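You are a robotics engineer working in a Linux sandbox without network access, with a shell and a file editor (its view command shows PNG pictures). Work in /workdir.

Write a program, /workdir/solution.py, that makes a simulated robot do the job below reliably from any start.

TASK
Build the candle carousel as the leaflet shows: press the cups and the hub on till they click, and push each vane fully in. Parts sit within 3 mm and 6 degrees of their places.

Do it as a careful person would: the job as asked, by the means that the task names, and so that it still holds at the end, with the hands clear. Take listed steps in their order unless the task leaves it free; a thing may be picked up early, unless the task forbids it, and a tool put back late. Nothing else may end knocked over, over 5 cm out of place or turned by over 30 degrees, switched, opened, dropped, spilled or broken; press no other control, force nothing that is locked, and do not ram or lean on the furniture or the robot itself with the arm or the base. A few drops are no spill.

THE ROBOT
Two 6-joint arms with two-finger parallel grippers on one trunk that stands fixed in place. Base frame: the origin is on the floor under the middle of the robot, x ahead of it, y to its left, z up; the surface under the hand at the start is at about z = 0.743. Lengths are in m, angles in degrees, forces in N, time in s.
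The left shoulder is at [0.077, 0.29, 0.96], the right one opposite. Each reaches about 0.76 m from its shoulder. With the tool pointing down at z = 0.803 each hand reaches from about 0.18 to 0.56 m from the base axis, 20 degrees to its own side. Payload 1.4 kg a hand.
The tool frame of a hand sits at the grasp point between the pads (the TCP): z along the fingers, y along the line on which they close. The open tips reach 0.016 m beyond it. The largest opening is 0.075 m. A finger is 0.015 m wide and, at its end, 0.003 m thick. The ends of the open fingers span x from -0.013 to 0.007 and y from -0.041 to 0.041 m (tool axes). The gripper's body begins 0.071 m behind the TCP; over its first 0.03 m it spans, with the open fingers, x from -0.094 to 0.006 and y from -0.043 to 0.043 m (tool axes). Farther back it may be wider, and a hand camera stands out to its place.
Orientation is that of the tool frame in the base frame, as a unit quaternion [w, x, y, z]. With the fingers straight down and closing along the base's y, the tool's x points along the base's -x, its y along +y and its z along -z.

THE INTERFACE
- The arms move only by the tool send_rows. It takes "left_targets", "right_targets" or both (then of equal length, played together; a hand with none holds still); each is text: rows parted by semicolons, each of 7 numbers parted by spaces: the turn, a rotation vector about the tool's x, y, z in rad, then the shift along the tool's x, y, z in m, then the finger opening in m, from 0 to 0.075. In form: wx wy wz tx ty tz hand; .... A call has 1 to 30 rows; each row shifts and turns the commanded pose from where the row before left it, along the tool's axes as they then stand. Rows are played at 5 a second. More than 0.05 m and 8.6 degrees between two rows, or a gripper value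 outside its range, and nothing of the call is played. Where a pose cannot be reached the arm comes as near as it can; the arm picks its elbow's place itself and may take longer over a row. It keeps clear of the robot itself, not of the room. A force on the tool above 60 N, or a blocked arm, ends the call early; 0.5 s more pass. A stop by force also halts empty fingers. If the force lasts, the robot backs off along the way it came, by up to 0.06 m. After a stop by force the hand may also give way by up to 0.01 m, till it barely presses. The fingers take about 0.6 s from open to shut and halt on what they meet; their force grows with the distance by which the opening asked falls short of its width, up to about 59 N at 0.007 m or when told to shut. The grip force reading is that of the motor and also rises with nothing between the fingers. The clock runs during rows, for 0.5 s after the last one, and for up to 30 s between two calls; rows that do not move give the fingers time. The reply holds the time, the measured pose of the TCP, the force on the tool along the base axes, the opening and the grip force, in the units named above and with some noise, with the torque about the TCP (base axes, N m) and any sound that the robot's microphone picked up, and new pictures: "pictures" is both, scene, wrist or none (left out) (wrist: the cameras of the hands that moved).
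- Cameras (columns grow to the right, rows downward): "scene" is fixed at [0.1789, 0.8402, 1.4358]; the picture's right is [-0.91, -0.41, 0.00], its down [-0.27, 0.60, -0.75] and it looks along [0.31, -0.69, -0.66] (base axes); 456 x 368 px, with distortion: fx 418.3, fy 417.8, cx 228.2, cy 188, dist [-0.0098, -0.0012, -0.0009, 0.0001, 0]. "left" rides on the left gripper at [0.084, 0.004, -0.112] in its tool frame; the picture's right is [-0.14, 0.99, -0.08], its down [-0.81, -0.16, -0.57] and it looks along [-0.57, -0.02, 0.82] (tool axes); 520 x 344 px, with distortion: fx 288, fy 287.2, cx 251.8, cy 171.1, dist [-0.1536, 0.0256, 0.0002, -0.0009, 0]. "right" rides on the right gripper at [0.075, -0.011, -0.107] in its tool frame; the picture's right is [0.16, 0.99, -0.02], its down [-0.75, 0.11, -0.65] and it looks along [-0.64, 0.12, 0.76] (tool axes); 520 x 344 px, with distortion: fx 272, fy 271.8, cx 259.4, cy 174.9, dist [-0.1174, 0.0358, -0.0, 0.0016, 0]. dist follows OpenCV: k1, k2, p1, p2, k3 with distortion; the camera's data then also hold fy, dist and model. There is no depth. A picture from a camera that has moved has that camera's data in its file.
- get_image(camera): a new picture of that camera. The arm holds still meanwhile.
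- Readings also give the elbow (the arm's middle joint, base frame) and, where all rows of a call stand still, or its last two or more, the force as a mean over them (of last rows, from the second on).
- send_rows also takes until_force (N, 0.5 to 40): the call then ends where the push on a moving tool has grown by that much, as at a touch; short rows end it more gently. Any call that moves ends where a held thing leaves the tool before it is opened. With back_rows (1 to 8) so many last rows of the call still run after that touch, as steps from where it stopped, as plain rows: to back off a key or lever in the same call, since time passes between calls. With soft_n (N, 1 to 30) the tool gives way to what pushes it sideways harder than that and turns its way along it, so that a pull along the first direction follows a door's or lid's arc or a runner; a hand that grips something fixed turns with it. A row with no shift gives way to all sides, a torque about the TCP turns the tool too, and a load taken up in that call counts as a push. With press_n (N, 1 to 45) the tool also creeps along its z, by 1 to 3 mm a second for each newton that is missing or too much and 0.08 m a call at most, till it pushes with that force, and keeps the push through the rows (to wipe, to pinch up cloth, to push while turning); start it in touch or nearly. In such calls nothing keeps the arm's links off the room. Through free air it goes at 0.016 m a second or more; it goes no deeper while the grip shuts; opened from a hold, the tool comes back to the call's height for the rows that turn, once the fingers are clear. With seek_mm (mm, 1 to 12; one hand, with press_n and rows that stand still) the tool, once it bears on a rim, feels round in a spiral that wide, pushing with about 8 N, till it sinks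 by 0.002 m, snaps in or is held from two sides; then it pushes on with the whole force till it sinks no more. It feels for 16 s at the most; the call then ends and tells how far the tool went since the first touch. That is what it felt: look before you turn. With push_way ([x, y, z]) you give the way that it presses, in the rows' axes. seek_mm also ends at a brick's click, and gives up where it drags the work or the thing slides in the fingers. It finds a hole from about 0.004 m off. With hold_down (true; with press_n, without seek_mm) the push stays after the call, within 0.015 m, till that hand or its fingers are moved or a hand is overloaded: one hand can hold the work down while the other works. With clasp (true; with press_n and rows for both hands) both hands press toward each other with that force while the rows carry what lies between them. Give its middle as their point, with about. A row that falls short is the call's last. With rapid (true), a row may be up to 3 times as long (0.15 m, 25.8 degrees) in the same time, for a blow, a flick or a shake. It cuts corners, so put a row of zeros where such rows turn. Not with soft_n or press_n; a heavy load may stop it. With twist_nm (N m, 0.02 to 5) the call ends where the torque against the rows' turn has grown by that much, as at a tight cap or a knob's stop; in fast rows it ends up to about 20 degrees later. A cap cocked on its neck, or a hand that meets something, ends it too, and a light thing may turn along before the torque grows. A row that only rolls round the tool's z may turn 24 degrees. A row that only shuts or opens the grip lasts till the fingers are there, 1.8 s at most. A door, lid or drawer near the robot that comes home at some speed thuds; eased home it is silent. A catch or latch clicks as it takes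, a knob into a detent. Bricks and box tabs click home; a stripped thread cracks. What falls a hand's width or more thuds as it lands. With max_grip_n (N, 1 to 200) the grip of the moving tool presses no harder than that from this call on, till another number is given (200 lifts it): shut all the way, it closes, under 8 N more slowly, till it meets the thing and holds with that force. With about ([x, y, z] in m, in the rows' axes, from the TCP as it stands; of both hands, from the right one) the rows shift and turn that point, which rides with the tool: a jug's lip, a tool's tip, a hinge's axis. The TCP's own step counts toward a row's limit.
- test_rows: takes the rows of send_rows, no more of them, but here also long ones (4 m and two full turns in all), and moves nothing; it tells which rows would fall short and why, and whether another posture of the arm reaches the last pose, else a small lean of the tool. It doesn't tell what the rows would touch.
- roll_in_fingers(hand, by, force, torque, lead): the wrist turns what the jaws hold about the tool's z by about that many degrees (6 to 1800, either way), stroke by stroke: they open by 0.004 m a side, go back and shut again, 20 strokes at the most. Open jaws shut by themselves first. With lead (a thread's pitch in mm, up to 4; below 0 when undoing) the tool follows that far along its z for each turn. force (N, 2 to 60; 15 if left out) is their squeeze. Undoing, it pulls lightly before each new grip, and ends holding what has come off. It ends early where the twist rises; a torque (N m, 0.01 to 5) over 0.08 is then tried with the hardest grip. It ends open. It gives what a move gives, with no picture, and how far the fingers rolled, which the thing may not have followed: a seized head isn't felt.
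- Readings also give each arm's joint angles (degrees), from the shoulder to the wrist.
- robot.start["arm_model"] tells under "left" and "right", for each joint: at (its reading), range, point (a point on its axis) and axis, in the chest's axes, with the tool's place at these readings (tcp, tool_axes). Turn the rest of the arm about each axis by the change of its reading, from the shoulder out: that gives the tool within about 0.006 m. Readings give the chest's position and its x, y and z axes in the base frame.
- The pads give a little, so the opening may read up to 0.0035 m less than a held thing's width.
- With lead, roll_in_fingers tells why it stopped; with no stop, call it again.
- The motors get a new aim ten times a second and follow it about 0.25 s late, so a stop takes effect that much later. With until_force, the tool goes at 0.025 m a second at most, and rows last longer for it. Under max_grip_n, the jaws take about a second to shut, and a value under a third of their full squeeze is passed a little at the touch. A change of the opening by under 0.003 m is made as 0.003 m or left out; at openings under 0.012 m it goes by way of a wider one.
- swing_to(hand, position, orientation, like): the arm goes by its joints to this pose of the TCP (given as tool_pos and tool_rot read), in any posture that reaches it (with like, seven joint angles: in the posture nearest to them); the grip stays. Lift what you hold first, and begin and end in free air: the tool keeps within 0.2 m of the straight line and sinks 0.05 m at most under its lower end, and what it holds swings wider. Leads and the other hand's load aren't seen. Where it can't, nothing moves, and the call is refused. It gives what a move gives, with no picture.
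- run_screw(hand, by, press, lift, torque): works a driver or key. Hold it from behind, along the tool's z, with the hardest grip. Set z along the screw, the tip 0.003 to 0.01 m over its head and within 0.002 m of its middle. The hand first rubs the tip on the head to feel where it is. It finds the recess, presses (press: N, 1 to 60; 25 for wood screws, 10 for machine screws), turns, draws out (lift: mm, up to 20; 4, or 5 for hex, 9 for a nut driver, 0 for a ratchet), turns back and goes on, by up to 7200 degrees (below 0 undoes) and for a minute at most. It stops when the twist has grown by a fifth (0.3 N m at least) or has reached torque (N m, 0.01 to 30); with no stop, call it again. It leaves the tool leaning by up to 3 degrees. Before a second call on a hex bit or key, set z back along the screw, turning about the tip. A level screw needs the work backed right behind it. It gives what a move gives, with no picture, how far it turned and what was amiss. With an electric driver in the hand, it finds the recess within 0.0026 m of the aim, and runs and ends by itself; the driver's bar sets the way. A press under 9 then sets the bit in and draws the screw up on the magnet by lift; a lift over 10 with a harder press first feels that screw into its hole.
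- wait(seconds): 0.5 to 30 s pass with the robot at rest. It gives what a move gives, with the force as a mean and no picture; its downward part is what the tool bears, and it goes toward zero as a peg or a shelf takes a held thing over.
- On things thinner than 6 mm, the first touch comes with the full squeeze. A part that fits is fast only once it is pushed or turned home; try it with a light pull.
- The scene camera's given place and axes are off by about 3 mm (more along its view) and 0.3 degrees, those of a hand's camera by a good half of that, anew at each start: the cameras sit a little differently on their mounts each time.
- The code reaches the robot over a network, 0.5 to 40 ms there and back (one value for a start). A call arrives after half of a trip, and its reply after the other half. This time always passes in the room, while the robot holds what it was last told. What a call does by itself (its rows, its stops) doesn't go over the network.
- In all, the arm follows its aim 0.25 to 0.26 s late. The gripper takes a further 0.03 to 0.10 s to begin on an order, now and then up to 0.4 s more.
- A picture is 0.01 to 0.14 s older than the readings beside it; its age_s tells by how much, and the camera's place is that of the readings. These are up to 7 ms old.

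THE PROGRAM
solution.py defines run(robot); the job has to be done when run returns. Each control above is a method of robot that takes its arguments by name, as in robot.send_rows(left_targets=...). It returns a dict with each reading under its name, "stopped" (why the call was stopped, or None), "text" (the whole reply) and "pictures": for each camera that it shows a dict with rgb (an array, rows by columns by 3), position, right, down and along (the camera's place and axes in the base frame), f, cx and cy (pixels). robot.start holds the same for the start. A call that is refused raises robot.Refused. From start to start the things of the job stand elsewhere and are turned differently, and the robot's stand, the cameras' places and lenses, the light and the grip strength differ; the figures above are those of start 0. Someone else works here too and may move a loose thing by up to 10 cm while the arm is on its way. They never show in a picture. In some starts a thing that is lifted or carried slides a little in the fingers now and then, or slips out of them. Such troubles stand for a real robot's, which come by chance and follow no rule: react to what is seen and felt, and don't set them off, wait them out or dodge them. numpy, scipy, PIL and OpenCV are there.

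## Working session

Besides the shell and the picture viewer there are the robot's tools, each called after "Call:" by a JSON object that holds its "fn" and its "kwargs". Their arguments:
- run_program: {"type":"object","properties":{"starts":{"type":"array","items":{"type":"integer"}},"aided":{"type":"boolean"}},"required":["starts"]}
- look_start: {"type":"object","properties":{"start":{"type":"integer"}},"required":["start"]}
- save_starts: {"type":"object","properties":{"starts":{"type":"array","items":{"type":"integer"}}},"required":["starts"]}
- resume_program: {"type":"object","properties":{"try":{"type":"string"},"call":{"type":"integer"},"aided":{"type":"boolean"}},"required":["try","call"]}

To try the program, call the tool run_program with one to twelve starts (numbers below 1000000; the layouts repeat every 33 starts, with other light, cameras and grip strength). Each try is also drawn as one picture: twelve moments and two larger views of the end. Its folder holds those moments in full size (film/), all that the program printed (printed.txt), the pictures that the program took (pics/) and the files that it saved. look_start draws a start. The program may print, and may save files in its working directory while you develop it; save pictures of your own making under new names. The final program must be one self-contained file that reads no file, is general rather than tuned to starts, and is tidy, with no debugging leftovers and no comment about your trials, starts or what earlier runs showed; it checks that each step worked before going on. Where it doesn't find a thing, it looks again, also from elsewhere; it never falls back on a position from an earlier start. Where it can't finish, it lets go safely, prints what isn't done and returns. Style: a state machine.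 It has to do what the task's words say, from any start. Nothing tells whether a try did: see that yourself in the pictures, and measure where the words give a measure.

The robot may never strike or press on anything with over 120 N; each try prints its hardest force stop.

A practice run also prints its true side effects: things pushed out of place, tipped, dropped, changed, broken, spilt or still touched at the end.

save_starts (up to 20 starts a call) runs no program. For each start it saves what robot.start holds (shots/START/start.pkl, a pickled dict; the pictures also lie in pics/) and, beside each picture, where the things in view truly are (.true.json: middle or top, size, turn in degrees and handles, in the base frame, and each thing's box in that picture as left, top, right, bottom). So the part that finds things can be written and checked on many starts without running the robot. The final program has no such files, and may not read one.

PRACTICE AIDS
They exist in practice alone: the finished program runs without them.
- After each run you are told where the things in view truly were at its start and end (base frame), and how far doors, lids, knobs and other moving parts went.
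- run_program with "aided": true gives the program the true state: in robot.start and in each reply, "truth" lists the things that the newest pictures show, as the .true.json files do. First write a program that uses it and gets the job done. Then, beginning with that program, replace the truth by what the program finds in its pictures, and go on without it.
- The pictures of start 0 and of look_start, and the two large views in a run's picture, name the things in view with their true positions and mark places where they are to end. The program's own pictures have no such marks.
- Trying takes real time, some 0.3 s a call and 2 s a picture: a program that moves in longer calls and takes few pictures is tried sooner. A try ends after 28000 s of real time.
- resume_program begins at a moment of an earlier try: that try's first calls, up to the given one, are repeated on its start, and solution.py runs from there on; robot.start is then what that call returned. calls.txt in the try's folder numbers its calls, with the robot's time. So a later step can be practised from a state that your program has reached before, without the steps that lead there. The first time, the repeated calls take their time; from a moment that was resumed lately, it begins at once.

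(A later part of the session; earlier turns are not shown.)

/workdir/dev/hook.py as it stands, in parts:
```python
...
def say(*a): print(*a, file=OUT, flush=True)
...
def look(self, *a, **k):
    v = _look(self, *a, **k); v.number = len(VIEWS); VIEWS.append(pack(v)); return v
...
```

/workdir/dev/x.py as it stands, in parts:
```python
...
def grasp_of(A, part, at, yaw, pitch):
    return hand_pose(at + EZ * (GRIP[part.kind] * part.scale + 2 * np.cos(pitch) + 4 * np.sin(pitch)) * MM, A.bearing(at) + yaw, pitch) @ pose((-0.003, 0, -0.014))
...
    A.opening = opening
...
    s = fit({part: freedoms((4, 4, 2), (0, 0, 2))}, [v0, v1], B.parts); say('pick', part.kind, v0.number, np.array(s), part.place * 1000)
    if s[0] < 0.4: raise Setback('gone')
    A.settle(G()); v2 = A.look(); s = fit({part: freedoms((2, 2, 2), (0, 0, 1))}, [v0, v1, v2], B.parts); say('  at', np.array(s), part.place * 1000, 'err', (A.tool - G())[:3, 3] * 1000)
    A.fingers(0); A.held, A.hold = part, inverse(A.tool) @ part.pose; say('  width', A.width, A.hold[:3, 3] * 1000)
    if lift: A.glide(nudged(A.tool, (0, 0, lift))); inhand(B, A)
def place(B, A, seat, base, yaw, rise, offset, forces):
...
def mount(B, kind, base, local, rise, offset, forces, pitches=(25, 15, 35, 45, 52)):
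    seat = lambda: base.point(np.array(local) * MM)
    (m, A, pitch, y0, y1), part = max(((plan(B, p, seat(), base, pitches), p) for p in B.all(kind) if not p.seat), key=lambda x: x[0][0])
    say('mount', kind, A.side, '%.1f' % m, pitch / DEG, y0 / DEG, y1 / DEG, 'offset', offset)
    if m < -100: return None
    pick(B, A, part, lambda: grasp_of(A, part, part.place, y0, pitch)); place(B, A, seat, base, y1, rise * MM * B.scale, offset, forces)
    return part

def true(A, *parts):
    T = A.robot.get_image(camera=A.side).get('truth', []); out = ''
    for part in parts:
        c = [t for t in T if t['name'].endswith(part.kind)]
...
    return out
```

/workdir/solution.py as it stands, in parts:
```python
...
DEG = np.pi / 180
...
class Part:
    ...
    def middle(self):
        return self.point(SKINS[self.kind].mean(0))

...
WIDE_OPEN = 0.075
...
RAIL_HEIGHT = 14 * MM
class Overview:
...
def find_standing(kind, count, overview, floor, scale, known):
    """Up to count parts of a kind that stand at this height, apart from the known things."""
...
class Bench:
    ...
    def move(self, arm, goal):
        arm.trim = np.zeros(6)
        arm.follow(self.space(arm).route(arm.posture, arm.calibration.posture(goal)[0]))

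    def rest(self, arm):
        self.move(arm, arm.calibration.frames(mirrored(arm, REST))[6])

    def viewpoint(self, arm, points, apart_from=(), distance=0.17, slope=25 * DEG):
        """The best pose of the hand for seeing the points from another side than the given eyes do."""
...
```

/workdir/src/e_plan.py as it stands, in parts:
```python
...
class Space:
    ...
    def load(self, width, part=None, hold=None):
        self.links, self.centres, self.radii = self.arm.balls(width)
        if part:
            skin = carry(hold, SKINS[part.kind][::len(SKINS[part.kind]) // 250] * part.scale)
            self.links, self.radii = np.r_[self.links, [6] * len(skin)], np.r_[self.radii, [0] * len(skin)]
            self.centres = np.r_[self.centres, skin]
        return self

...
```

```bash
cd /workdir && cat src/e_plan.py src/f_find.py src/g_bench.py
```

```text
# ---------------------------------------------------------------------------
# Finding free ways for an arm.
# ---------------------------------------------------------------------------

TRUNK_EDGE = (0.125, 0.95)
ARM_GAP = 22 * MM
ROOMY = 25 * MM


class Space:
    """The room that one arm has, with given finger width and load, among things and the other arm."""

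    def __init__(self, arm, table, things, other_posture=None):
        self.arm, self.table = arm, table
        self.clouds = [(cKDTree(things), 0.0)]
        if other_posture is not None:
            links, centres, radii = arm.other.balls(arm.other.width)
            frames = arm.other.calibration.frames(other_posture)[links]
            centres = np.einsum("nij,nj->ni", frames[:, :3, :3], centres) + frames[:, :3, 3]
            self.clouds += [(cKDTree(centres[radii == radius]), radius + ARM_GAP) for radius in set(radii)]
        self.load(max(arm.width, arm.opening), arm.held, arm.hold)

    def load(self, width, part=None, hold=None):
        self.links, self.centres, self.radii = self.arm.balls(width)
        if part:
            skin = carry(hold, SKINS[part.kind][::len(SKINS[part.kind]) // 250] * part.scale)
            self.links, self.radii = np.r_[self.links, [6] * len(skin)], np.r_[self.radii, [0] * len(skin)]
            self.centres = np.r_[self.centres, skin]
        return self

    def gaps(self, postures, enough=ROOMY):
        """How far the arm is from touching anything in each posture, as far as that is less than enough."""
        links = self.arm.calibration.frames(postures)
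        frames = links[:, self.links]
        centres = np.einsum("pnij,nj->pni", frames[..., :3, :3], self.centres) + frames[..., :3, 3]
        upper = np.einsum("pni,pij->pnj", centres - links[:, None, 1, :3, 3], links[:, 1, :3, :3])
        upper[..., 2] -= np.clip(upper[..., 2], 0, LINKS[1, 2])
        own = np.minimum(length(upper) - 55 * MM, length(np.maximum(centres[..., ::2] - TRUNK_EDGE, 0)))
        gaps = np.minimum(centres[..., 2] - self.table, np.where(self.links == 6, own, np.inf))
        for (tree, extra), chosen in itertools.product(self.clouds, (self.radii < 5 * MM, self.radii >= 5 * MM)):
            bound = enough + extra + self.radii[chosen].max()
            near = chosen & ((centres > tree.mins - bound) & (centres < tree.maxes + bound)).all(2)
            gaps[near] = np.minimum(gaps[near], tree.query(centres[near], distance_upper_bound=bound)[0] - extra)
        return np.minimum((gaps - self.radii).min(1), enough)

    def gap(self, *poses, enough=ROOMY):
        postures, margins = self.arm.calibration.posture(np.array(poses))
        return self.gaps(postures, enough).min() if margins.min() > 2 * DEG else -1.0

    def route(self, start, goal):
        """Postures, one a row, that lead from start to goal; near both, the way may be as narrow as it is there."""
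        def distance(a, b):
            return length((a - b) * (0.45, 0.45, 0.35, 0.22, 0.17, 0.12))

        def steps(a, b, stride):
            return np.linspace(a, b, int(distance(a, b) / stride) + 2)[1:]

        def free(a, b):
            postures = steps(a, b, 0.015)
            need = np.minimum(np.minimum(ends[0] + 0.12 * distance(postures, start), ends[1] + 0.12 * distance(postures, goal)), ROOMY)
            batches = np.array_split(random.permutation(len(postures)), len(postures) // 8 + 1)
            return all((self.gaps(postures[batch]) > need[batch] - 2 * MM).all() for batch in batches)

        ends, random = self.gaps([start, goal]), np.random.default_rng(0)
        trees, way = [[[start]], [[goal]]], [start, goal] if free(start, goal) else None
        for n in range(0 if way else 1500):
            mine, theirs = trees[n % 2], trees[1 - n % 2]
            lure = start + (goal - start) * random.random()
            lure[1:3] += ((-10 * DEG, 0) - lure[1:3]) * random.random()
            lure = np.clip(lure + random.normal(0, min(5 + n / 10, 30) * DEG, 6), JOINT_LOW + 8 * DEG, JOINT_HIGH - 8 * DEG)
            branch = mine[distance(np.array([branch[-1] for branch in mine]), lure).argmin()]
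            via = steps(branch[-1], lure, random.uniform(0.03, 0.2))[0]
            if abs(via[1:4].sum() - 60 * DEG) < 90 * DEG and via[2] > -60 * DEG and free(branch[-1], via):
                mine.append(branch + [via])
                rest = theirs[distance(np.array([branch[-1] for branch in theirs]), via).argmin()]
                if free(via, rest[-1]):
                    way = (mine[-1] + rest[::-1])[::-1 if n % 2 else 1]
                    break
        if way is None:
            raise Setback(f"no free way for the {self.arm.side} arm")
        for i in range(len(way) - 2, 0, -1):
            if free(way[i - 1], way[i + 1]):
                del way[i]
        return np.concatenate([steps(a, b, 0.03) for a, b in zip(way, way[1:])])


# ---------------------------------------------------------------------------
# Finding parts: pictures are laid onto levels above the table, where only
# the colours and edges that truly lie at that height agree between them.
# ---------------------------------------------------------------------------

CELL = 2 * MM
RAIL_HEIGHT = 14 * MM


class Overview:
    def __init__(self, views, low=(0.14, -0.66), high=(0.86, 0.74)):
        self.views, self.low = views, np.array(low)
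        self.coarse = np.ceil((np.array(high) - low) / (4 * CELL)).astype(int)
        self.levels = {}

    def level(self, height):
        """Edges (their direction doubled, as complex numbers), redness and greenness at a height."""
        if height not in self.levels:
            cells = (np.moveaxis(np.indices(self.coarse), 0, -1) * 4 + 1.5) * CELL + self.low
            points = np.dstack([cells, np.full(self.coarse, height)])
            sums, total = 0, 0.3
            for view in self.views:
                near = np.minimum(0.4 / length(points - view.eye), 1) ** 3 * unit(view.eye - points)[..., 2]
                sight = cv2.resize(np.dstack([view.project(points), near]).astype(np.float32), None, fx=4, fy=4)
                colour = sample(view.colour, sight[..., :2])
                weight = sight[..., 2] * (sample(view.free, sight[..., :2]) > 7)
                down, across = np.gradient(colour, axis=(0, 1))
                edges = ((down + 1j * across) ** 2).sum(2)
                sums = sums + weight * np.array([edges / (abs(edges) + 60), np.clip(redness(colour) / 0.15 - 2.2, 0, 1),
                                                 np.clip(greenness(colour) / 0.1 - 0.5, 0, 1)])
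                total = total + weight
            self.levels[height] = sums / total
        edges, red, green = self.levels[height]
        return edges, red.real, green.real

    def outline_votes(self, corners, height, blur=0.6):
        """How well a flat outline lies on edges, for each place of its origin."""
        half = int(length(corners).max() / CELL + 3 * blur) + 2
        kernel = np.zeros((2 * half + 1,) * 2, complex)
        for a, b in zip(corners, np.roll(corners, -1, 0)):
            cells = np.round(half - np.linspace(a, b, 100)[:, :2] / CELL).astype(int)
            np.add.at(kernel, tuple(cells.T), -np.exp(-2j * heading(b - a)) * length(b - a))
        kernel = ndimage.gaussian_filter(kernel / abs(kernel).sum(), blur)
        return signal.fftconvolve(self.level(height)[0], kernel, "same").real

    def guesses(self, kind, floor, scale):
        """Poses in which a part of this kind may stand at this height, the likeliest first."""
        def circle(radius, height, blur=0.6):
            return self.outline_votes(turned((radius, 0)) * MM * scale, floor + height * MM * scale, blur)

        def colour(channel, *heights):
            votes = [ndimage.gaussian_filter(self.level(floor + height * MM * scale)[channel], 2.5) for height in heights]
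            return np.min(votes, 0)

        yaws = None
        if kind == "vane":
            outline = np.array([(x, y, 0) for x, y in (TAB + BLADE)[::2] + (TAB + BLADE)[::-2]]) * MM * scale
            turns = np.arange(0, 360, 5) * DEG
            votes = np.array([self.outline_votes(carry(turn(EZ, a), outline), floor + 4 * MM, 0.9) for a in turns], np.float32)
            votes, yaws, floor = votes.max(0), turns[votes.argmax(0)], floor + 2 * MM
        else:
            votes = {"foot": lambda: np.max([circle(radius, 14, 1.5) for radius in range(102, 124, 3)], 0),
                     "cup": lambda: (circle(18, 14) + circle(10, 28)) / 2,
                     "spindle": lambda: circle(62, 8),
                     "candle": lambda: colour(1, 14, 28, 42),
                     "fir": lambda: colour(2, 28, 42),
                     "hub": lambda: colour(1, 42) - 0.5 * colour(1, 8)}[kind]()
        peaks = np.argwhere((votes == ndimage.maximum_filter(votes, 15)) & (votes > 0.08))
        return [pose([*(self.low + peak * CELL), floor], EZ * (0 if yaws is None else yaws[tuple(peak)]))
                for peak in peaks[np.argsort(-votes[tuple(peaks.T)])]]


def find_turn(part, views, others=()):
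    """Turn the foot, spindle or hub about its axis so that its studs, pegs or faces lie as the pictures show."""
    if part.kind == "hub":
        tries = [Part("hub", part.pose @ turn(EZ, a * DEG), part.scale) for a in (0, 15, 30, -15)]
        scores = [fit({hub: freedoms((2, 2, 1), (0, 0, 5))}, views, others)[0] for hub in tries]
        part.pose = tries[np.argmax(scores)].pose
    elif part.kind in ("foot", "spindle"):
        pins = (STUDS if part.kind == "foot" else PEGS) + (0, 0, 4)
        turns = np.arange(-180 / len(pins), 180 / len(pins)) * DEG
        points = part.point([carry(turn(EZ, a), pins * MM) for a in turns]).reshape(-1, 3)
        votes = np.zeros(len(turns))
        for view in views:
            pixels = view.project(points)
            seen = sample(view.free, pixels) > 5
            for other in others:
                seen &= ~other.hides(points, view.eye)
            brass = np.where(seen, yellowness(sample(view.colour, pixels)), 1.0).reshape(len(turns), -1).T.ravel()
            brass = ndimage.white_tophat(brass, 15 if part.kind == "foot" else 25, mode="wrap")
            votes += (np.minimum(brass, 0.2).reshape(len(pins), -1).T * seen.reshape(len(turns), -1)).sum(1)
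        part.pose = part.pose @ turn(EZ, turns[ndimage.gaussian_filter1d(votes, 1.5, mode="wrap").argmax()])


def nearest_views(views, place, count=7):
    seeing = [view for view in views if sample(view.free, view.project(place + ring([0, 2, 4], 0.01))).max() > 8]
    return sorted(seeing, key=lambda view: length(view.eye - place))[:count]


def overlap(part, others):
    tree = cKDTree(part.skin()[::5, :2])
    return any((tree.query(other.skin()[::9, :2], distance_upper_bound=3 * MM)[0] < 1).mean() > 0.3
               or (cKDTree(other.skin()[::3, :2]).query(part.middle()[:2])[0] < 4 * MM) for other in others)


def find_standing(kind, count, overview, floor, scale, known):
    """Up to count parts of a kind that stand at this height, apart from the known things."""
    found = []
    doubt = freedoms((6, 6, 7), growth=0.04) if scale is None else freedoms((2, 2, 1.5), (0, 0, 2 * (kind == "vane")))
    guesses = (Part(kind, at, scale or 1.0) for at in overview.guesses(kind, floor, scale or 1.0))
    for part in itertools.islice((part for part in guesses if not overlap(part, known)), count + 4):
        views = nearest_views(overview.views, part.middle())
        if kind != "hub":
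            fit({part: doubt}, views, known)
        find_turn(part, views, known)
        found.append((fit({part: freedoms((1, 1, 1), (0, 0, 2), 0.01 * (scale is None))}, views, known)[0], part))
    chosen = []
    for score, part in sorted(found, key=lambda pair: -pair[0]):
        part.score = score
        if score > 0.45 and len(chosen) < count and not overlap(part, chosen):
            chosen.append(part)
    find_standing.found = found
    return chosen


# ---------------------------------------------------------------------------
# The bench: what is known of the scene, and moving and looking in it.
# ---------------------------------------------------------------------------

REST = np.array([20, -12, 10, 65, 0, 0]) * DEG
GAZE = unit(np.array([-0.33, 0, 0.94]))


def mirrored(arm, posture):
    return posture * np.where(np.array(JOINT_AXES) == 1, 1, SIDES[arm.side])


class Bench:
    def __init__(self, robot):
        self.arms = []
        self.arms += [Arm(robot, side, self.arms) for side in SIDES]
        self.parts, self.clutter = [], np.zeros((1, 3))
        self.table, self.scale = 0.83, 1.0

    def all(self, kind):
        return [part for part in self.parts if part.kind == kind]

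    def space(self, arm, without=(), alone=False):
        things = [part.skin() for part in self.parts if part is not arm.held and part not in without]
        return Space(arm, self.table, np.concatenate([self.clutter] + things), None if alone else arm.other.posture)

    def move(self, arm, goal):
        arm.trim = np.zeros(6)
        arm.follow(self.space(arm).route(arm.posture, arm.calibration.posture(goal)[0]))

    def rest(self, arm):
        self.move(arm, arm.calibration.frames(mirrored(arm, REST))[6])

    def viewpoint(self, arm, points, apart_from=(), distance=0.17, slope=25 * DEG):
        """The best pose of the hand for seeing the points from another side than the given eyes do."""
        target = points.mean(0)
        yaws, pitches, extras = combinations(np.arange(-90, 91, 15) * DEG, np.arange(0, 61, 10) * DEG, (0, 0.04, 0.09, 0.16, 0.25))
        poses = hand_pose(target, arm.bearing(target) + yaws, pitches) @ pose(-arm.lens - np.outer(distance + extras, GAZE))
        sights = poses[:, :3, :3] @ GAZE
        costs = 4 * extras + 0.6 * abs(np.arcsin(-sights[:, 2]) - slope) + 0.05 * abs(yaws) + 99 * ~arm.reaches(poses, 4 * DEG)
        costs += np.max([(sights @ unit(target - eye)) ** 2 for eye in apart_from] or [0], 0)
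        space, best, least = self.space(arm), None, 99
        for cost, T in zip(np.sort(costs), poses[np.argsort(costs)]):
            if cost < least and space.gap(T) > 18 * MM:
                eye = carry(T, arm.lens)
                cost += 2 * np.any([thing.hides(points, eye) for thing in self.parts + [arm.other]], 0).mean()
                if cost < least:
                    best, least = T, cost
        return best
```

```bash
cd /workdir && cat dev/hook.py dev/x.py dev/e10.py dev/e9.py dev/lib.py dev/d1.py dev/sv.py
```

```text
import pickle, time
np.set_printoptions(precision=2, suppress=True, linewidth=200)
OUT = open('dev.txt', 'w')
def say(*a): print(*a, file=OUT, flush=True)
VIEWS = []
def pack(v):
    d = dict(v.__dict__); [d.pop(k, None) for k in ('colour', 'free', 'calibration')]; d['side'] = v.calibration.side; return d
_look = Arm.look
def look(self, *a, **k):
    v = _look(self, *a, **k); v.number = len(VIEWS); VIEWS.append(pack(v)); return v
Arm.look = look
_call = Arm._call
KNOWN = set()
def call(self, name, **a):
    r = _call(self, name, **a); self.reply = r
    odd = {k: v for k, v in r.items() if k not in self.robot.start and 'mean' not in k and 'allow' not in k and k != 'truth'}
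    if odd: say('   !!', r['time_s'], odd)
    for l in r['text'].split('\n'):
        if any(w in l for w in ('sound', 'click', 'heard', 'thud')): say('   ##', l)
    return r
Arm._call = call
def save(arms, **k): pickle.dump(dict(views=VIEWS, cals={a.side: a.calibration.values for a in arms}, **k), open('dev.pkl', 'wb'))
def setup(robot):
    import os
    s = int(os.getcwd().split('start')[-1]); S = pickle.load(open(f'/workdir/tmp/scene{s}.pkl', 'rb')); B = Bench(robot)
    for A in B.arms: A.calibration.adopt(S['cals'][A.side])
    B.parts = [Part(*p) for p in S['parts']]; B.table = B.parts[0].place[2]; B.scale = B.parts[0].scale; B.s = s
    for A in B.arms: B.rest(A)
    return B
GRIP = dict(cup=16.5, candle=26, spindle=130, fir=10, hub=30.5, foot=30)
def grasp_of(A, part, at, yaw, pitch):
    return hand_pose(at + EZ * (GRIP[part.kind] * part.scale + 2 * np.cos(pitch) + 4 * np.sin(pitch)) * MM, A.bearing(at) + yaw, pitch) @ pose((-0.003, 0, -0.014))
def plan(B, part, seat, base, pitches=(25, 15, 35, 45, 52), arms=None):
    best = []
    for A in arms or B.arms:
        S = B.space(A, [], alone=True).load(0.045)
        for p in pitches:
            res = []
            for at in (part.place, seat):
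                c = []
                for y in range(-90, 91, 15):
                    G = grasp_of(A, part, at, y * DEG, p * DEG); c.append((min(S.gap(G, nudged(G, EZ * 0.09), G @ pose((0, 0, -0.05)), enough=0.006), 0.006) * 1000 - abs(y) / 60, y))
                res.append(max(c))
            best.append((res[0][0] + res[1][0] - abs(p - pitches[0]) / 30, A.side, p, res[0][1], res[1][1]))
    b = max(best); return b[0], B.arms[b[1] == 'right'], b[2] * DEG, b[3] * DEG, b[4] * DEG
def inhand(B, A):
    v = A.look(); h0 = A.hold; s = fit({A.held: freedoms((2, 1, 2), (1, 3, 1), axes=A.tool[:3, :3])}, [v], slack=0)
    A.hold = inverse(A.tool) @ A.held.pose; say('  inhand', v.number, np.array(s), A.hold[:3, 3] * 1000, rotvec_of(A.hold @ inverse(h0)) / DEG)
def pick(B, A, part, G, opening=0.045, lift=0.07):
    A.opening = opening
    B.move(A, B.viewpoint(A, part.middle()[None] + EZ * .04 - EX * .02, (), 0.25, 50 * DEG)); v0 = A.look(); B.move(A, G() @ pose((0, 0, -0.05))); v1 = A.look()
    s = fit({part: freedoms((4, 4, 2), (0, 0, 2))}, [v0, v1], B.parts); say('pick', part.kind, v0.number, np.array(s), part.place * 1000)
    if s[0] < 0.4: raise Setback('gone')
    A.settle(G()); v2 = A.look(); s = fit({part: freedoms((2, 2, 2), (0, 0, 1))}, [v0, v1, v2], B.parts); say('  at', np.array(s), part.place * 1000, 'err', (A.tool - G())[:3, 3] * 1000)
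    A.fingers(0); A.held, A.hold = part, inverse(A.tool) @ part.pose; say('  width', A.width, A.hold[:3, 3] * 1000)
    if lift: A.glide(nudged(A.tool, (0, 0, lift))); inhand(B, A)
def place(B, A, seat, base, yaw, rise, offset, forces):
    part = A.held
    def goal(up, off=(0, 0, 0)):
        T = inverse(A.hold); T = turn(EZ, A.bearing(seat()) + yaw - heading(T[:3, 2] - T[:3, 0])) @ T
        return nudged(T, seat() + EZ * up + off)
    B.move(A, goal(rise + 0.03)); A.settle(goal(rise + 0.008)); vs = [A.look()]
    B.move(A.other, B.viewpoint(A.other, seat() + EZ * (rise + 0.004) + ring(range(6), 0.01), [vs[0].eye]))
    for i in range(2):
        vs = [A.look(), A.other.look()]
        s = fit({part: freedoms((1, 1, 1), (1, 1, 1)), base: freedoms((2, 2, 1), (0, 0, 2))}, vs, B.parts + B.arms, slack=1.5 * MM); A.hold = inverse(A.tool) @ part.pose
        say('  hover', vs[0].number, np.array(s), (part.place - seat()) * 1000, 'tilt', part.pose[:2, 2] / DEG)
        A.settle(goal(rise + 0.004, np.array(offset) * MM), 0.7 * MM)
    st = lambda tag: say('   ', tag, ((part.place - seat()) * 1000).round(1), 'F', A.force.round(1), true(A, part, base))
    st('over')
    for up in np.arange(rise + 0.002, -0.001, -0.002):
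        A.glide(goal(up, np.array(offset) * MM))
        if (part.place - seat())[2] > up + 0.003: break
    A.stay(2); st('down to %.0f' % (up * 1000)); A.sounds = ''; G = A.tool; P = part.pose
    for f in forces:
        for k in range(20):
            z = (part.place - seat())[2] + 0.00025 * f
            a = A.calibration.motor_angles(A.calibration.posture(nudged(G, EZ * (max(z, 0) - P[2, 3] + seat()[2])))[0], A.play)
            A.drive([a + A.bend(-EZ * f, part.place)] * 3)
            if (part.place - seat())[2] + 0.00025 * f > z - 0.002 or A.sounds: break
        st('f %d (%d)' % (f, k))
        if A.sounds: break
    A.drive([A.angles] * 2); A.drive([A.angles] * 2); st('relax'); part.pose = pose(seat(), EZ * heading(part.pose[:, 0]))
    A.held = None; A.fingers(A.width + 0.016); A.glide(A.tool @ pose((0, 0, -0.05))); v = A.look()
    s = fit({part: freedoms((2, 2, 3), (2, 2, 2)), base: freedoms((2, 2, 1), (0, 0, 1))}, [v, A.other.look()], B.parts + B.arms, slack=1.5 * MM); st('free %s %d' % (np.array(s), v.number))
    part.seat = base; B.rest(A.other); B.rest(A)
def mount(B, kind, base, local, rise, offset, forces, pitches=(25, 15, 35, 45, 52)):
    seat = lambda: base.point(np.array(local) * MM)
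    (m, A, pitch, y0, y1), part = max(((plan(B, p, seat(), base, pitches), p) for p in B.all(kind) if not p.seat), key=lambda x: x[0][0])
    say('mount', kind, A.side, '%.1f' % m, pitch / DEG, y0 / DEG, y1 / DEG, 'offset', offset)
    if m < -100: return None
    pick(B, A, part, lambda: grasp_of(A, part, part.place, y0, pitch)); place(B, A, seat, base, y1, rise * MM * B.scale, offset, forces)
    return part

def true(A, *parts):
    T = A.robot.get_image(camera=A.side).get('truth', []); out = ''
    for part in parts:
        c = [t for t in T if t['name'].endswith(part.kind)]
        if c: t = min(c, key=lambda t: length(part.middle() - t['centre'])); out += ' | %s %s t%s y%s' % (part.kind, (np.array(t['centre'][:2] + t['foot_top_z']) * 1000).round().astype(int), t['tilt'], t['yaw'])
    return out
def run(robot):
    B = setup(robot); foot = B.parts[0]
    try:
        studs = sorted(STUDS, key=lambda s: foot.point(s * MM)[0])
        cup = mount(B, 'cup', foot, studs[0], 7, (0, 0, 0), (10, 15, 20, 25, 30, 35, 40, 45, 50))
        mount(B, 'candle', cup, (0, 0, 14), 14, (0, 0, 0), (4, 8, 14, 20))
        sp = mount(B, 'spindle', foot, (0, 0, 24), 50, (0, 0, 0), (4, 8, 14, 20), (45, 35, 55))
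        mount(B, 'fir', sp, min(PEGS, key=lambda s: sp.point(s * MM)[0]), 8, (0, 0, 0), (4, 8, 14, 20), (50, 45, 55))
        mount(B, 'hub', sp, (0, 0, 190), 14, (0, 0, 0), (5, 10, 15, 20, 25, 30, 35, 40, 45), (45, 35, 55))
    except Setback as e: say(e)
    finally: save(B.arms, parts=[(p.kind, p.pose, p.scale) for p in B.parts])
SURVEY = np.array([(-35, 5, 5, 70, -5, -10), (-45, 25, -5, 65, 10, 20), (-50, 30, -20, 76, 35, -70), (-35, 5, 20, 65, 20, -70),
                   (-30, -15, 20, 70, 25, -70), (0, -20, 30, 70, -35, -75), (0, 5, 0, 70, -10, 10), (-5, 0, 20, 75, 30, 35),
                   (10, -20, 15, 75, 0, 55), (25, -20, 30, 65, -20, 75), (50, 10, 0, 70, -35, 50), (40, 0, 5, 76, -25, -15),
                   (30, -10, 45, 20, 10, -45)]) * DEG
def run(robot):
    arms = []; arms += [Arm(robot, s, arms) for s in SIDES]; L, R = arms
    def go(A, q):
        g = SIDES[A.side]; A.follow(Space(A, 0.83, np.zeros((1, 3)), A.other.posture).route(A.posture, q * (g, 1, 1, 1, g, g)))
    try:
        go(R, np.array([20, -15, 15, 65, 0, 0]) * DEG)
        for A in arms:
            for q in SURVEY[::int(SIDES[A.side])]: go(A, q); A.look()
    finally: save(arms)
import glob, pickle, sys, time, json
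for f in sorted(glob.glob('/workdir/src/*.py')): exec(compile(open(f).read(), f, 'exec'))
from mont import mont
np.set_printoptions(precision=2, suppress=True, linewidth=200)
class FakeArm: pass
def read_tool(r, side):
    q = r[side + '_tool_rot']; return pose(r[side + '_tool_pos'], Rotation.from_quat(q[1:] + q[:1]).as_rotvec())
def old_views(run, cals, tags=('cal',)):
    V = []; prev = {s: np.zeros(6) for s in SIDES}
    for tag, side, cp, cR, r in pickle.load(open(f'/workdir/runs/{run}/log.pkl', 'rb')):
        if side is None or side + '_tool_pos' not in r: continue
        a = FakeArm(); a.read_tool = read_tool(r, side); a.angles = posture_for(side, a.read_tool)[0]; a.play = np.clip((a.angles - prev[side]) / 0.005, -1, 1); prev[side] = a.angles
        if tag in tags and r['pictures']:
            a.width = r[side + '_gripper_width']; a.calibration = cals[side]
            v = View(r['pictures'][side], a); v.truth = r.get('truth'); v.side = side; V.append(v)
    return V
def truth(s): return json.load(open(f'/workdir/shots/{s}/pics/000_scene.true.json'))['things']
def plane_image(v, origin, right, up, x0, x1, y0, y1, res, grid=None):
    X, Y = np.meshgrid(np.arange(x0, x1, res), np.arange(y1, y0, -res))
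    uv = v.project(origin + X[..., None] * right + Y[..., None] * up).astype(np.float32)
    im = cv2.remap(v.rgb, uv, None, cv2.INTER_CUBIC)[..., ::-1].copy()
    if grid:
        for x in np.arange(np.ceil(x0 / grid), x1 / grid):
            for y in np.arange(np.ceil(y0 / grid), y1 / grid):
                cv2.circle(im, (int(round((x * grid - x0) / res)), int(round((y1 - y * grid) / res))), 2 if x == 0 or y == 0 else 1, (255, 255, 0) if (x % 2 == 0 and y % 2 == 0) else (255, 0, 0), -1)
    return im
def overlay(v, parts, others=(), crop=None, zoom=3, size=None):
    im = cv2.resize(v.rgb[..., ::-1], None, fx=zoom, fy=zoom, interpolation=cv2.INTER_CUBIC); allp = []
    for p in parts:
        px = outline_of(p, v, [*parts, *others])[1]; allp.append(px)
        for q in (px + 0.5) * zoom - 0.5: cv2.circle(im, tuple(np.round(q * 16).astype(int)), 14, (255, 255, 0), -1, cv2.LINE_AA, 4)
    if crop and len(allp[0]):
        a = np.maximum(allp[0].min(0) - crop, 0).astype(int) * zoom; b = (allp[0].max(0) + crop).astype(int) * zoom; im = im[a[1]:b[1], a[0]:b[0]]
    if size: s = min(size[0] / im.shape[1], size[1] / im.shape[0]); im = cv2.resize(im, None, fx=s, fy=s, interpolation=cv2.INTER_AREA if s < 1 else cv2.INTER_CUBIC)
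    return im[::-1, ::-1].copy()
def load_cals(s):
    cal = pickle.load(open('/workdir/tmp/cal2.pkl', 'rb')); cals = {k: Calibration(k) for k in SIDES}
    for k in SIDES: cals[k].adopt(cal[s][k])
    return cals
def load(run):
    D = pickle.load(open(f'/workdir/runs/{run}/dev.pkl', 'rb')); cals = {k: Calibration(k) for k in SIDES}
    for k in SIDES: cals[k].adopt(D['cals'][k])
    class Lazy(dict):
        def __len__(s): return len(D['views'])
        def __missing__(s, i):
            v = View.__new__(View); v.__dict__.update(D['views'][i]); v.calibration = cals[v.side]
            v.colour = np.sqrt(cv2.GaussianBlur(v.rgb.astype(np.float32) ** 2, (0, 0), 0.7)); v.locate(); v.free = v._beside_hand(); s[i] = v; return v
    D['calibrations'] = cals
    return Lazy(), D
class FakeRobot:
    class Refused(Exception): pass
    def __init__(self, s):
        self.start = pickle.load(open(f'/workdir/shots/{s}/start.pkl', 'rb')); self.T = {k: read_tool(self.start, k) for k in SIDES}; self.w = {k: .075 for k in SIDES}; self.rows = 0
    def reply(self):
        r = dict(self.start)
        for k, T in self.T.items():
            x, y, z, w = Rotation.from_matrix(T[:3, :3]).as_quat(); r[k + '_tool_pos'] = list(T[:3, 3]); r[k + '_tool_rot'] = [w, x, y, z]; r[k + '_gripper_width'] = self.w[k]
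        return r
    def swing_to(self, **k): return self.reply()
    def send_rows(self, **a):
        for k in SIDES:
            for row in a.get(k + '_targets', '').split(';'):
                if row: v = np.array(row.split(), float); self.T[k] = self.T[k] @ pose(v[3:6], v[:3]); self.w[k] = v[6]; self.rows += 1
        return self.reply()
def fake_bench(s):
    S = pickle.load(open(f'/workdir/tmp/scene{s}.pkl', 'rb')); B = Bench(FakeRobot(s))
    for A in B.arms: A.calibration.adopt(S['cals'][A.side])
    B.parts = [Part(*p) for p in S['parts']]; B.table = B.parts[0].place[2]; B.scale = B.parts[0].scale
    for A in B.arms: B.rest(A)
    return B
from lib import *
import os
N={'foot':'foot','spindle':'spindle','fir':'fir','candle':'red candle','vane':'vane','cup':'cup'}
for run in sys.argv[1:]:
    s=int(run.split('start')[1]); V,D=load(run); V=[V[i] for i in range(26)]; t=time.time()
    for c in D['calibrations'].values(): c.adopt(c.USUAL)
    for v in V: v.locate()
    marks,e=calibrate(V,list(D['calibrations'].values())); t1=time.time()
    print(run,'misfit %.2f'%e,len(marks),*[c.values[0]/DEG for c in D['calibrations'].values()])
    O=Overview(V); parts=find_standing('foot',1,O,0.743,None,[]); foot=parts[0]; T=truth(s%33)
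    print('  foot %.2f k %.3f true %.3f'%(foot.score,foot.scale,T[0]['size'][0]/.224),['%.2f'%x for x,_ in find_standing.found])
    for kind,n in (('spindle',1),('candle',4),('fir',3),('hub',1),('vane',6),('cup',4)):
        parts+=find_standing(kind,n,O,foot.place[2]+RAIL_HEIGHT*(kind=='vane'),foot.scale,parts); print('  ',kind,' '.join('%.2f'%x for x,_ in find_standing.found),end=';')
    E=[]
    for t_ in T:
        c=[(p.point((.05,0,-.002)) if p.kind=='vane' else p.place)-[*t_['centre'][:2],t_['foot_top_z'][0]] for p in parts if N.get(p.kind,'#') in t_['name']]
        E.append(min(c,key=length)*1000 if c else [99]*3)
    E=np.array(E); print('\n   err mean',E.mean(0),'max dev',abs(E-E.mean(0)).max(0),'yaw foot %.1f spindle %.1f'%(wrap(heading(foot.pose[:,0])/DEG-T[0]['yaw']-45,90),wrap(heading(parts[1].pose[:,0])/DEG-T[1]['yaw']-30,120)),len(parts),'%.1fs %.1fs'%(t1-t,time.time()-t1))
    pickle.dump(dict(parts=[(p.kind,p.pose,p.scale) for p in parts],marks=marks,cals={k:c.values for k,c in D['calibrations'].items()}),open(f'/workdir/tmp/scene{s}.pkl','wb'))
import sys,pickle,cv2,numpy as np
from mont import mont
# sv.py run cols zoom crop(w,h or 0) views...
D=pickle.load(open(f'/workdir/runs/{sys.argv[1]}/dev.pkl','rb')); ims=[]
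for i in sys.argv[5:]:
    im=D['views'][int(i)]['rgb'][::-1,::-1,::-1]
    if sys.argv[4]!='0':
        w,h=map(int,sys.argv[4].split(',')); im=im[max(0,min(344-h,235-h//2)):235+h//2,260-w//2:260+w//2]
    ims.append(im.copy())
mont(ims,'/workdir/tmp/a.png',int(sys.argv[2]),float(sys.argv[3]),sys.argv[5:])
```

View /workdir/start0/pics/000_scene.png

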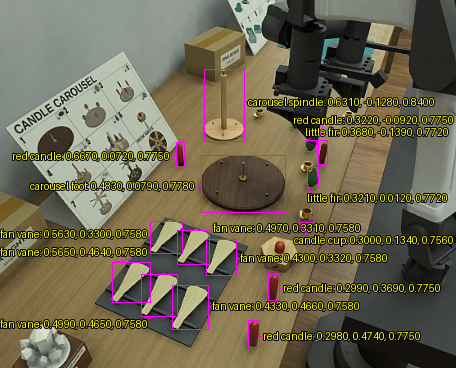

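```bash
cd /workdir && ls tmp runs | head -100; cat dev/lay.py; python -c "
import json
print(json.dumps(json.load(open('shots/9/pics/000_scene.true.json')),indent=0)[:1500])"
```

```text
runs:
002_start1
004_start0
005_start0
006_start0
007_start0
007_start4
007_start7
008_start7
009_start4
010_start0
011_start0
012_start0
012_start1
012_start2
012_start3
012_start5
012_start6
012_start8
012_start9
014_start8
015_start9
016_start9
017_start9
018_start9
019_start9
020_start1
020_start2
020_start3
021_start1
021_start2
021_start3
022_start9

tmp:
R.pkl
a.png
b.png
cal.pkl
cal2.pkl
candle.png
cup.png
fir.png
foot.png
hub.png
scene0.pkl
scene1.pkl
scene2.pkl
scene3.pkl
scene5.pkl
scene6.pkl
scene8.pkl
scene9.pkl
spindle.png
study.pkl
tr_007_start0.pkl
tr_007_start4.pkl
tr_007_start7.pkl
import json, glob, numpy as np, collections, cv2, pickle
allt=collections.defaultdict(list)
M=np.full((900,1800,3),255,np.uint8)
col={'carousel foot':(50,50,120),'carousel spindle':(100,160,220),'little fir':(0,150,0),'red candle':(0,0,255),'fan vane':(150,150,150),'candle cup':(0,200,220)}
for s in range(33):
    T={}
    for c in ('scene','left','right'):
        for t in json.load(open(f'shots/{s}/pics/000_{c}.true.json'))['things']:
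            T[(t['name'],tuple(t['centre']))]=t
    cnt=collections.Counter(k[0] for k in T)
    d=pickle.load(open(f'shots/{s}/start.pkl','rb'))
    f=[t for t in T.values() if t['name']=='carousel foot']
    print(s,dict(cnt), f[0]['centre'] if f else None, f[0]['size'] if f else None, f[0]['yaw'] if f else None, f[0]['foot_top_z'] if f else None)
    for k,t in T.items():
        allt[k[0]].append(t)
        x,y,_=t['centre']; cv2.circle(M,(int(900-y*1000),int(900-x*1000)),4,col.get(k[0],(255,0,255)),-1)
for n,l in allt.items():
    c=np.array([t['centre'] for t in l]); s=np.array([t['size'] for t in l])
    print(n,len(l),c.min(0),c.max(0),s.min(0),s.max(0),set(t['tilt'] for t in l), set(k for t in l for k in t))
for y in np.arange(-0.8,0.9,0.1): cv2.line(M,(int(900-y*1000),0),(int(900-y*1000),900),(220,220,220))
for x in np.arange(0,0.9,0.1): cv2.line(M,(0,int(900-x*1000)),(1800,int(900-x*1000)),(220,220,220))
for y in (.3,-.3): cv2.circle(M,(int(900-y*1000),int(900-60)),8,(0,0,0),-1)
cv2.imwrite('tmp/a.png',M)
{
"time_s": 0.0,
"things": [
{
"name": "carousel foot",
"centre": [
0.432,
-0.005,
0.779
],
"size": [
0.213,
0.213,
0.07
],
"yaw": -84.0,
"tilt": 0,
"foot_top_z": [
0.744,
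0.815
],
"box": [
168,
194,
219,
217
]
},
{
"name": "carousel spindle",
"centre": [
0.53,
-0.249,
0.842
],
"size": [
0.115,
0.115,
0.195
],
"yaw": 175.0,
"tilt": 0,
"foot_top_z": [
0.744,
0.939
],
"box": [
192,
109,
221,
158
]
},
{
"name": "little fir",
"centre": [
0.287,
-0.253,
0.774
],
"size": [
0.028,
0.028,
0.059
],
"yaw": 8.0,
"tilt": 0,
"foot_top_z": [
0.744,
0.803
],
"box": [
258,
155,
265,
168
]
},
{
"name": "little fir",
"centre": [
0.362,
0.246,
0.774
],
"size": [
0.028,
0.028,
0.059
],
"yaw": 151.0,
"tilt": 0,
"foot_top_z": [
0.744,
0.803
],
"box": [
172,
241,
180,
254
]
},
{
"name": "little fir",
"centre": [
0.218,
-0.363,
0.774
],
"size": [
0.028,
0.028,
0.059
],
"yaw": -58.0,
"tilt": 0,
"foot_top_z": [
0.744,
0.803
],
"box": [
285,
144,
292,
156
]
},
{
"name": "red candle",
"centre": [
0.257,
0.315,
0.777
],
"size": [
0.017,
0.017,
0.065
],
"yaw": 89.0,
"tilt": 0,
"foot_top_z": [
0.744,
0.809
],
"box": [
189,
268,
196,
282
]
},
{
"name": "red candle",
"centre": [
0.246,
-0.06,
0.777
],
"size": [
0.017,
0.017,
0.065
],
"yaw": 171.0,
"tilt": 0,
"foot_top_z": [
0.744,
0.809
]
},
{
"name": "red candle",
"centre": [
0.49,
-0.365,
0.777
],
"size": [
0.017,
0.017,
0.065
],
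"yaw": 16.0,
"tilt": 0,
"foot_top_z": [
0.744,
0.809
],
"box": [
226,
121,
230,
135
]
},
{
"name": "red candle",
"centre": [
0.4
```

```bash
cd /workdir && python - <<'E'
s=open('dev/x.py').read()
s=s.replace("    pick(B, A, part, lambda: grasp_of(A, part, part.place, y0, pitch)); place(","""    try: pick(B, A, part, lambda: grasp_of(A, part, part.place, y0, pitch))
    except Setback as e:
        if str(e) != 'gone': raise
        refind(B, A, part); return mount(B, kind, base, local, rise, offset, forces, pitches)
    place(""")
s+='''
def refind(B, A, part):
    vs = []; A.opening = WIDE_OPEN; B.parts.remove(part)
    for i in range(3): B.move(A, B.viewpoint(A, part.middle()[None], [v.eye for v in vs], 0.3, 60 * DEG)); vs.append(A.look())
    c = part.middle()[:2]; f = find_standing(part.kind, 1, Overview(vs, c - 0.2, c + 0.2), B.table + RAIL_HEIGHT * (part.kind == 'vane'), B.scale, B.parts)
    say('refind', vs[0].number, [(p.score, p.place) for p in f]); B.parts += f; B.rest(A)
'''
open('dev/x.py','w').write(s)
E
cat src/*.py dev/hook.py dev/x.py dev/e10.py > solution.py
```

```text
(no output)
```

Call:
{"fn": "run_program", "kwargs": {"starts": [9,1], "aided": true}}

```text
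start 9: the program ran to its end; ended at 303 s after 302 calls; force stops 0; side effects: none; picture: runs/023_start9/film.png
truly, at the start (base frame, m): carousel foot middle [0.432, -0.005, 0.779], turned -84.0 degrees; carousel spindle middle [0.53, -0.249, 0.842], turned 175.0 degrees; little fir middle [0.287, -0.253, 0.774], turned 8.0 degrees; little fir middle [0.362, 0.246, 0.774], turned 151.0 degrees; little fir middle [0.218, -0.363, 0.774], turned -58.0 degrees; red candle middle [0.257, 0.315, 0.777], turned 89.0 degrees; red candle middle [0.246, -0.06, 0.777], turned 171.0 degrees; red candle middle [0.49, -0.365, 0.777], turned 16.0 degrees; red candle middle [0.41, -0.45, 0.777], turned -53.0 degrees; fan vane middle [0.446, 0.296, 0.761], turned -90.0 degrees; fan vane middle [0.509, 0.295, 0.761], turned -90.0 degrees; fan vane middle [0.572, 0.295, 0.761], turned -90.0 degrees; fan vane middle [0.445, 0.174, 0.761], turned -90.0 degrees; fan vane middle [0.508, 0.174, 0.761], turned -90.0 degrees; fan vane middle [0.571, 0.173, 0.761], turned -90.0 degrees; candle cup middle [0.408, -0.261, 0.758], turned -119.0 degrees
truly, at the end (base frame, m): carousel foot middle [0.432, -0.005, 0.779], turned -84.0 degrees; carousel spindle middle [0.432, -0.005, 0.865], turned -155.0 degrees; little fir middle [0.287, -0.253, 0.774], turned 8.0 degrees; little fir middle [0.409, -0.038, 0.805], turned 127.0 degrees; little fir middle [0.218, -0.363, 0.774], turned -58.0 degrees; red candle middle [0.257, 0.315, 0.777], turned 89.0 degrees; red candle middle [0.246, -0.06, 0.777], turned 171.0 degrees; red candle middle [0.365, 0.048, 0.807], turned 74.0 degrees; red candle middle [0.41, -0.45, 0.777], turned -53.0 degrees; fan vane middle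 [0.446, 0.296, 0.761], turned -90.0 degrees; fan vane middle [0.509, 0.295, 0.761], turned -90.0 degrees; fan vane middle [0.572, 0.295, 0.761], turned -90.0 degrees; fan vane middle [0.445, 0.174, 0.761], turned -90.0 degrees; fan vane middle [0.508, 0.174, 0.761], turned -90.0 degrees; fan vane middle [0.571, 0.173, 0.761], turned -90.0 degrees; candle cup middle [0.365, 0.048, 0.775], turned -77.0 degrees

start 1: the program ran to its end; ended at 337 s after 345 calls; force stops 0; side effects: fan hub is still touched; picture: runs/023_start1/film.png
truly, at the start (base frame, m): carousel foot middle [0.564, 0.049, 0.779], turned -103.0 degrees; carousel spindle middle [0.617, -0.272, 0.845], turned 107.0 degrees; little fir middle [0.466, -0.252, 0.773], turned 120.0 degrees; little fir middle [0.379, 0.331, 0.773], turned -119.0 degrees; little fir middle [0.352, -0.117, 0.773], turned -17.0 degrees; red candle middle [0.345, 0.141, 0.776], turned -171.0 degrees; red candle middle [0.314, 0.33, 0.776], turned 81.0 degrees; red candle middle [0.375, -0.174, 0.776], turned -74.0 degrees; red candle middle [0.439, -0.363, 0.776], turned -116.0 degrees; fan vane middle [0.49, 0.389, 0.758], turned -87.0 degrees; fan vane middle [0.557, 0.393, 0.758], turned -87.0 degrees; fan vane middle [0.625, 0.396, 0.758], turned -87.0 degrees; fan vane middle [0.496, 0.266, 0.758], turned -87.0 degrees; fan vane middle [0.563, 0.269, 0.758], turned -87.0 degrees; fan vane middle [0.631, 0.272, 0.758], turned -87.0 degrees; candle cup middle [0.37, -0.072, 0.756], turned -109.0 degrees
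truly, at the end (base frame, m): carousel foot middle [0.564, 0.049, 0.779], turned -103.0 degrees; carousel spindle middle [0.566, 0.049, 0.869], turned 137.0 degrees; little fir middle [0.466, -0.252, 0.773], turned 120.0 degrees; little fir middle [0.522, 0.059, 0.807], turned -154.0 degrees; little fir middle [0.352, -0.117, 0.773], turned -17.0 degrees; red candle middle [0.345, 0.141, 0.776], turned -171.0 degrees; red candle middle [0.487, 0.001, 0.808], turned 39.0 degrees; red candle middle [0.375, -0.174, 0.776], turned -74.0 degrees; red candle middle [0.439, -0.363, 0.776], turned -116.0 degrees; fan vane middle [0.49, 0.389, 0.758], turned -87.0 degrees; fan vane middle [0.557, 0.393, 0.758], turned -87.0 degrees; fan vane middle [0.625, 0.396, 0.758], turned -87.0 degrees; fan vane middle [0.496, 0.266, 0.758], turned -87.0 degrees; fan vane middle [0.563, 0.269, 0.758], turned -87.0 degrees; fan vane middle [0.631, 0.272, 0.758], turned -87.0 degrees; candle cup middle [0.37, -0.072, 0.756], turned -109.0 degrees
```

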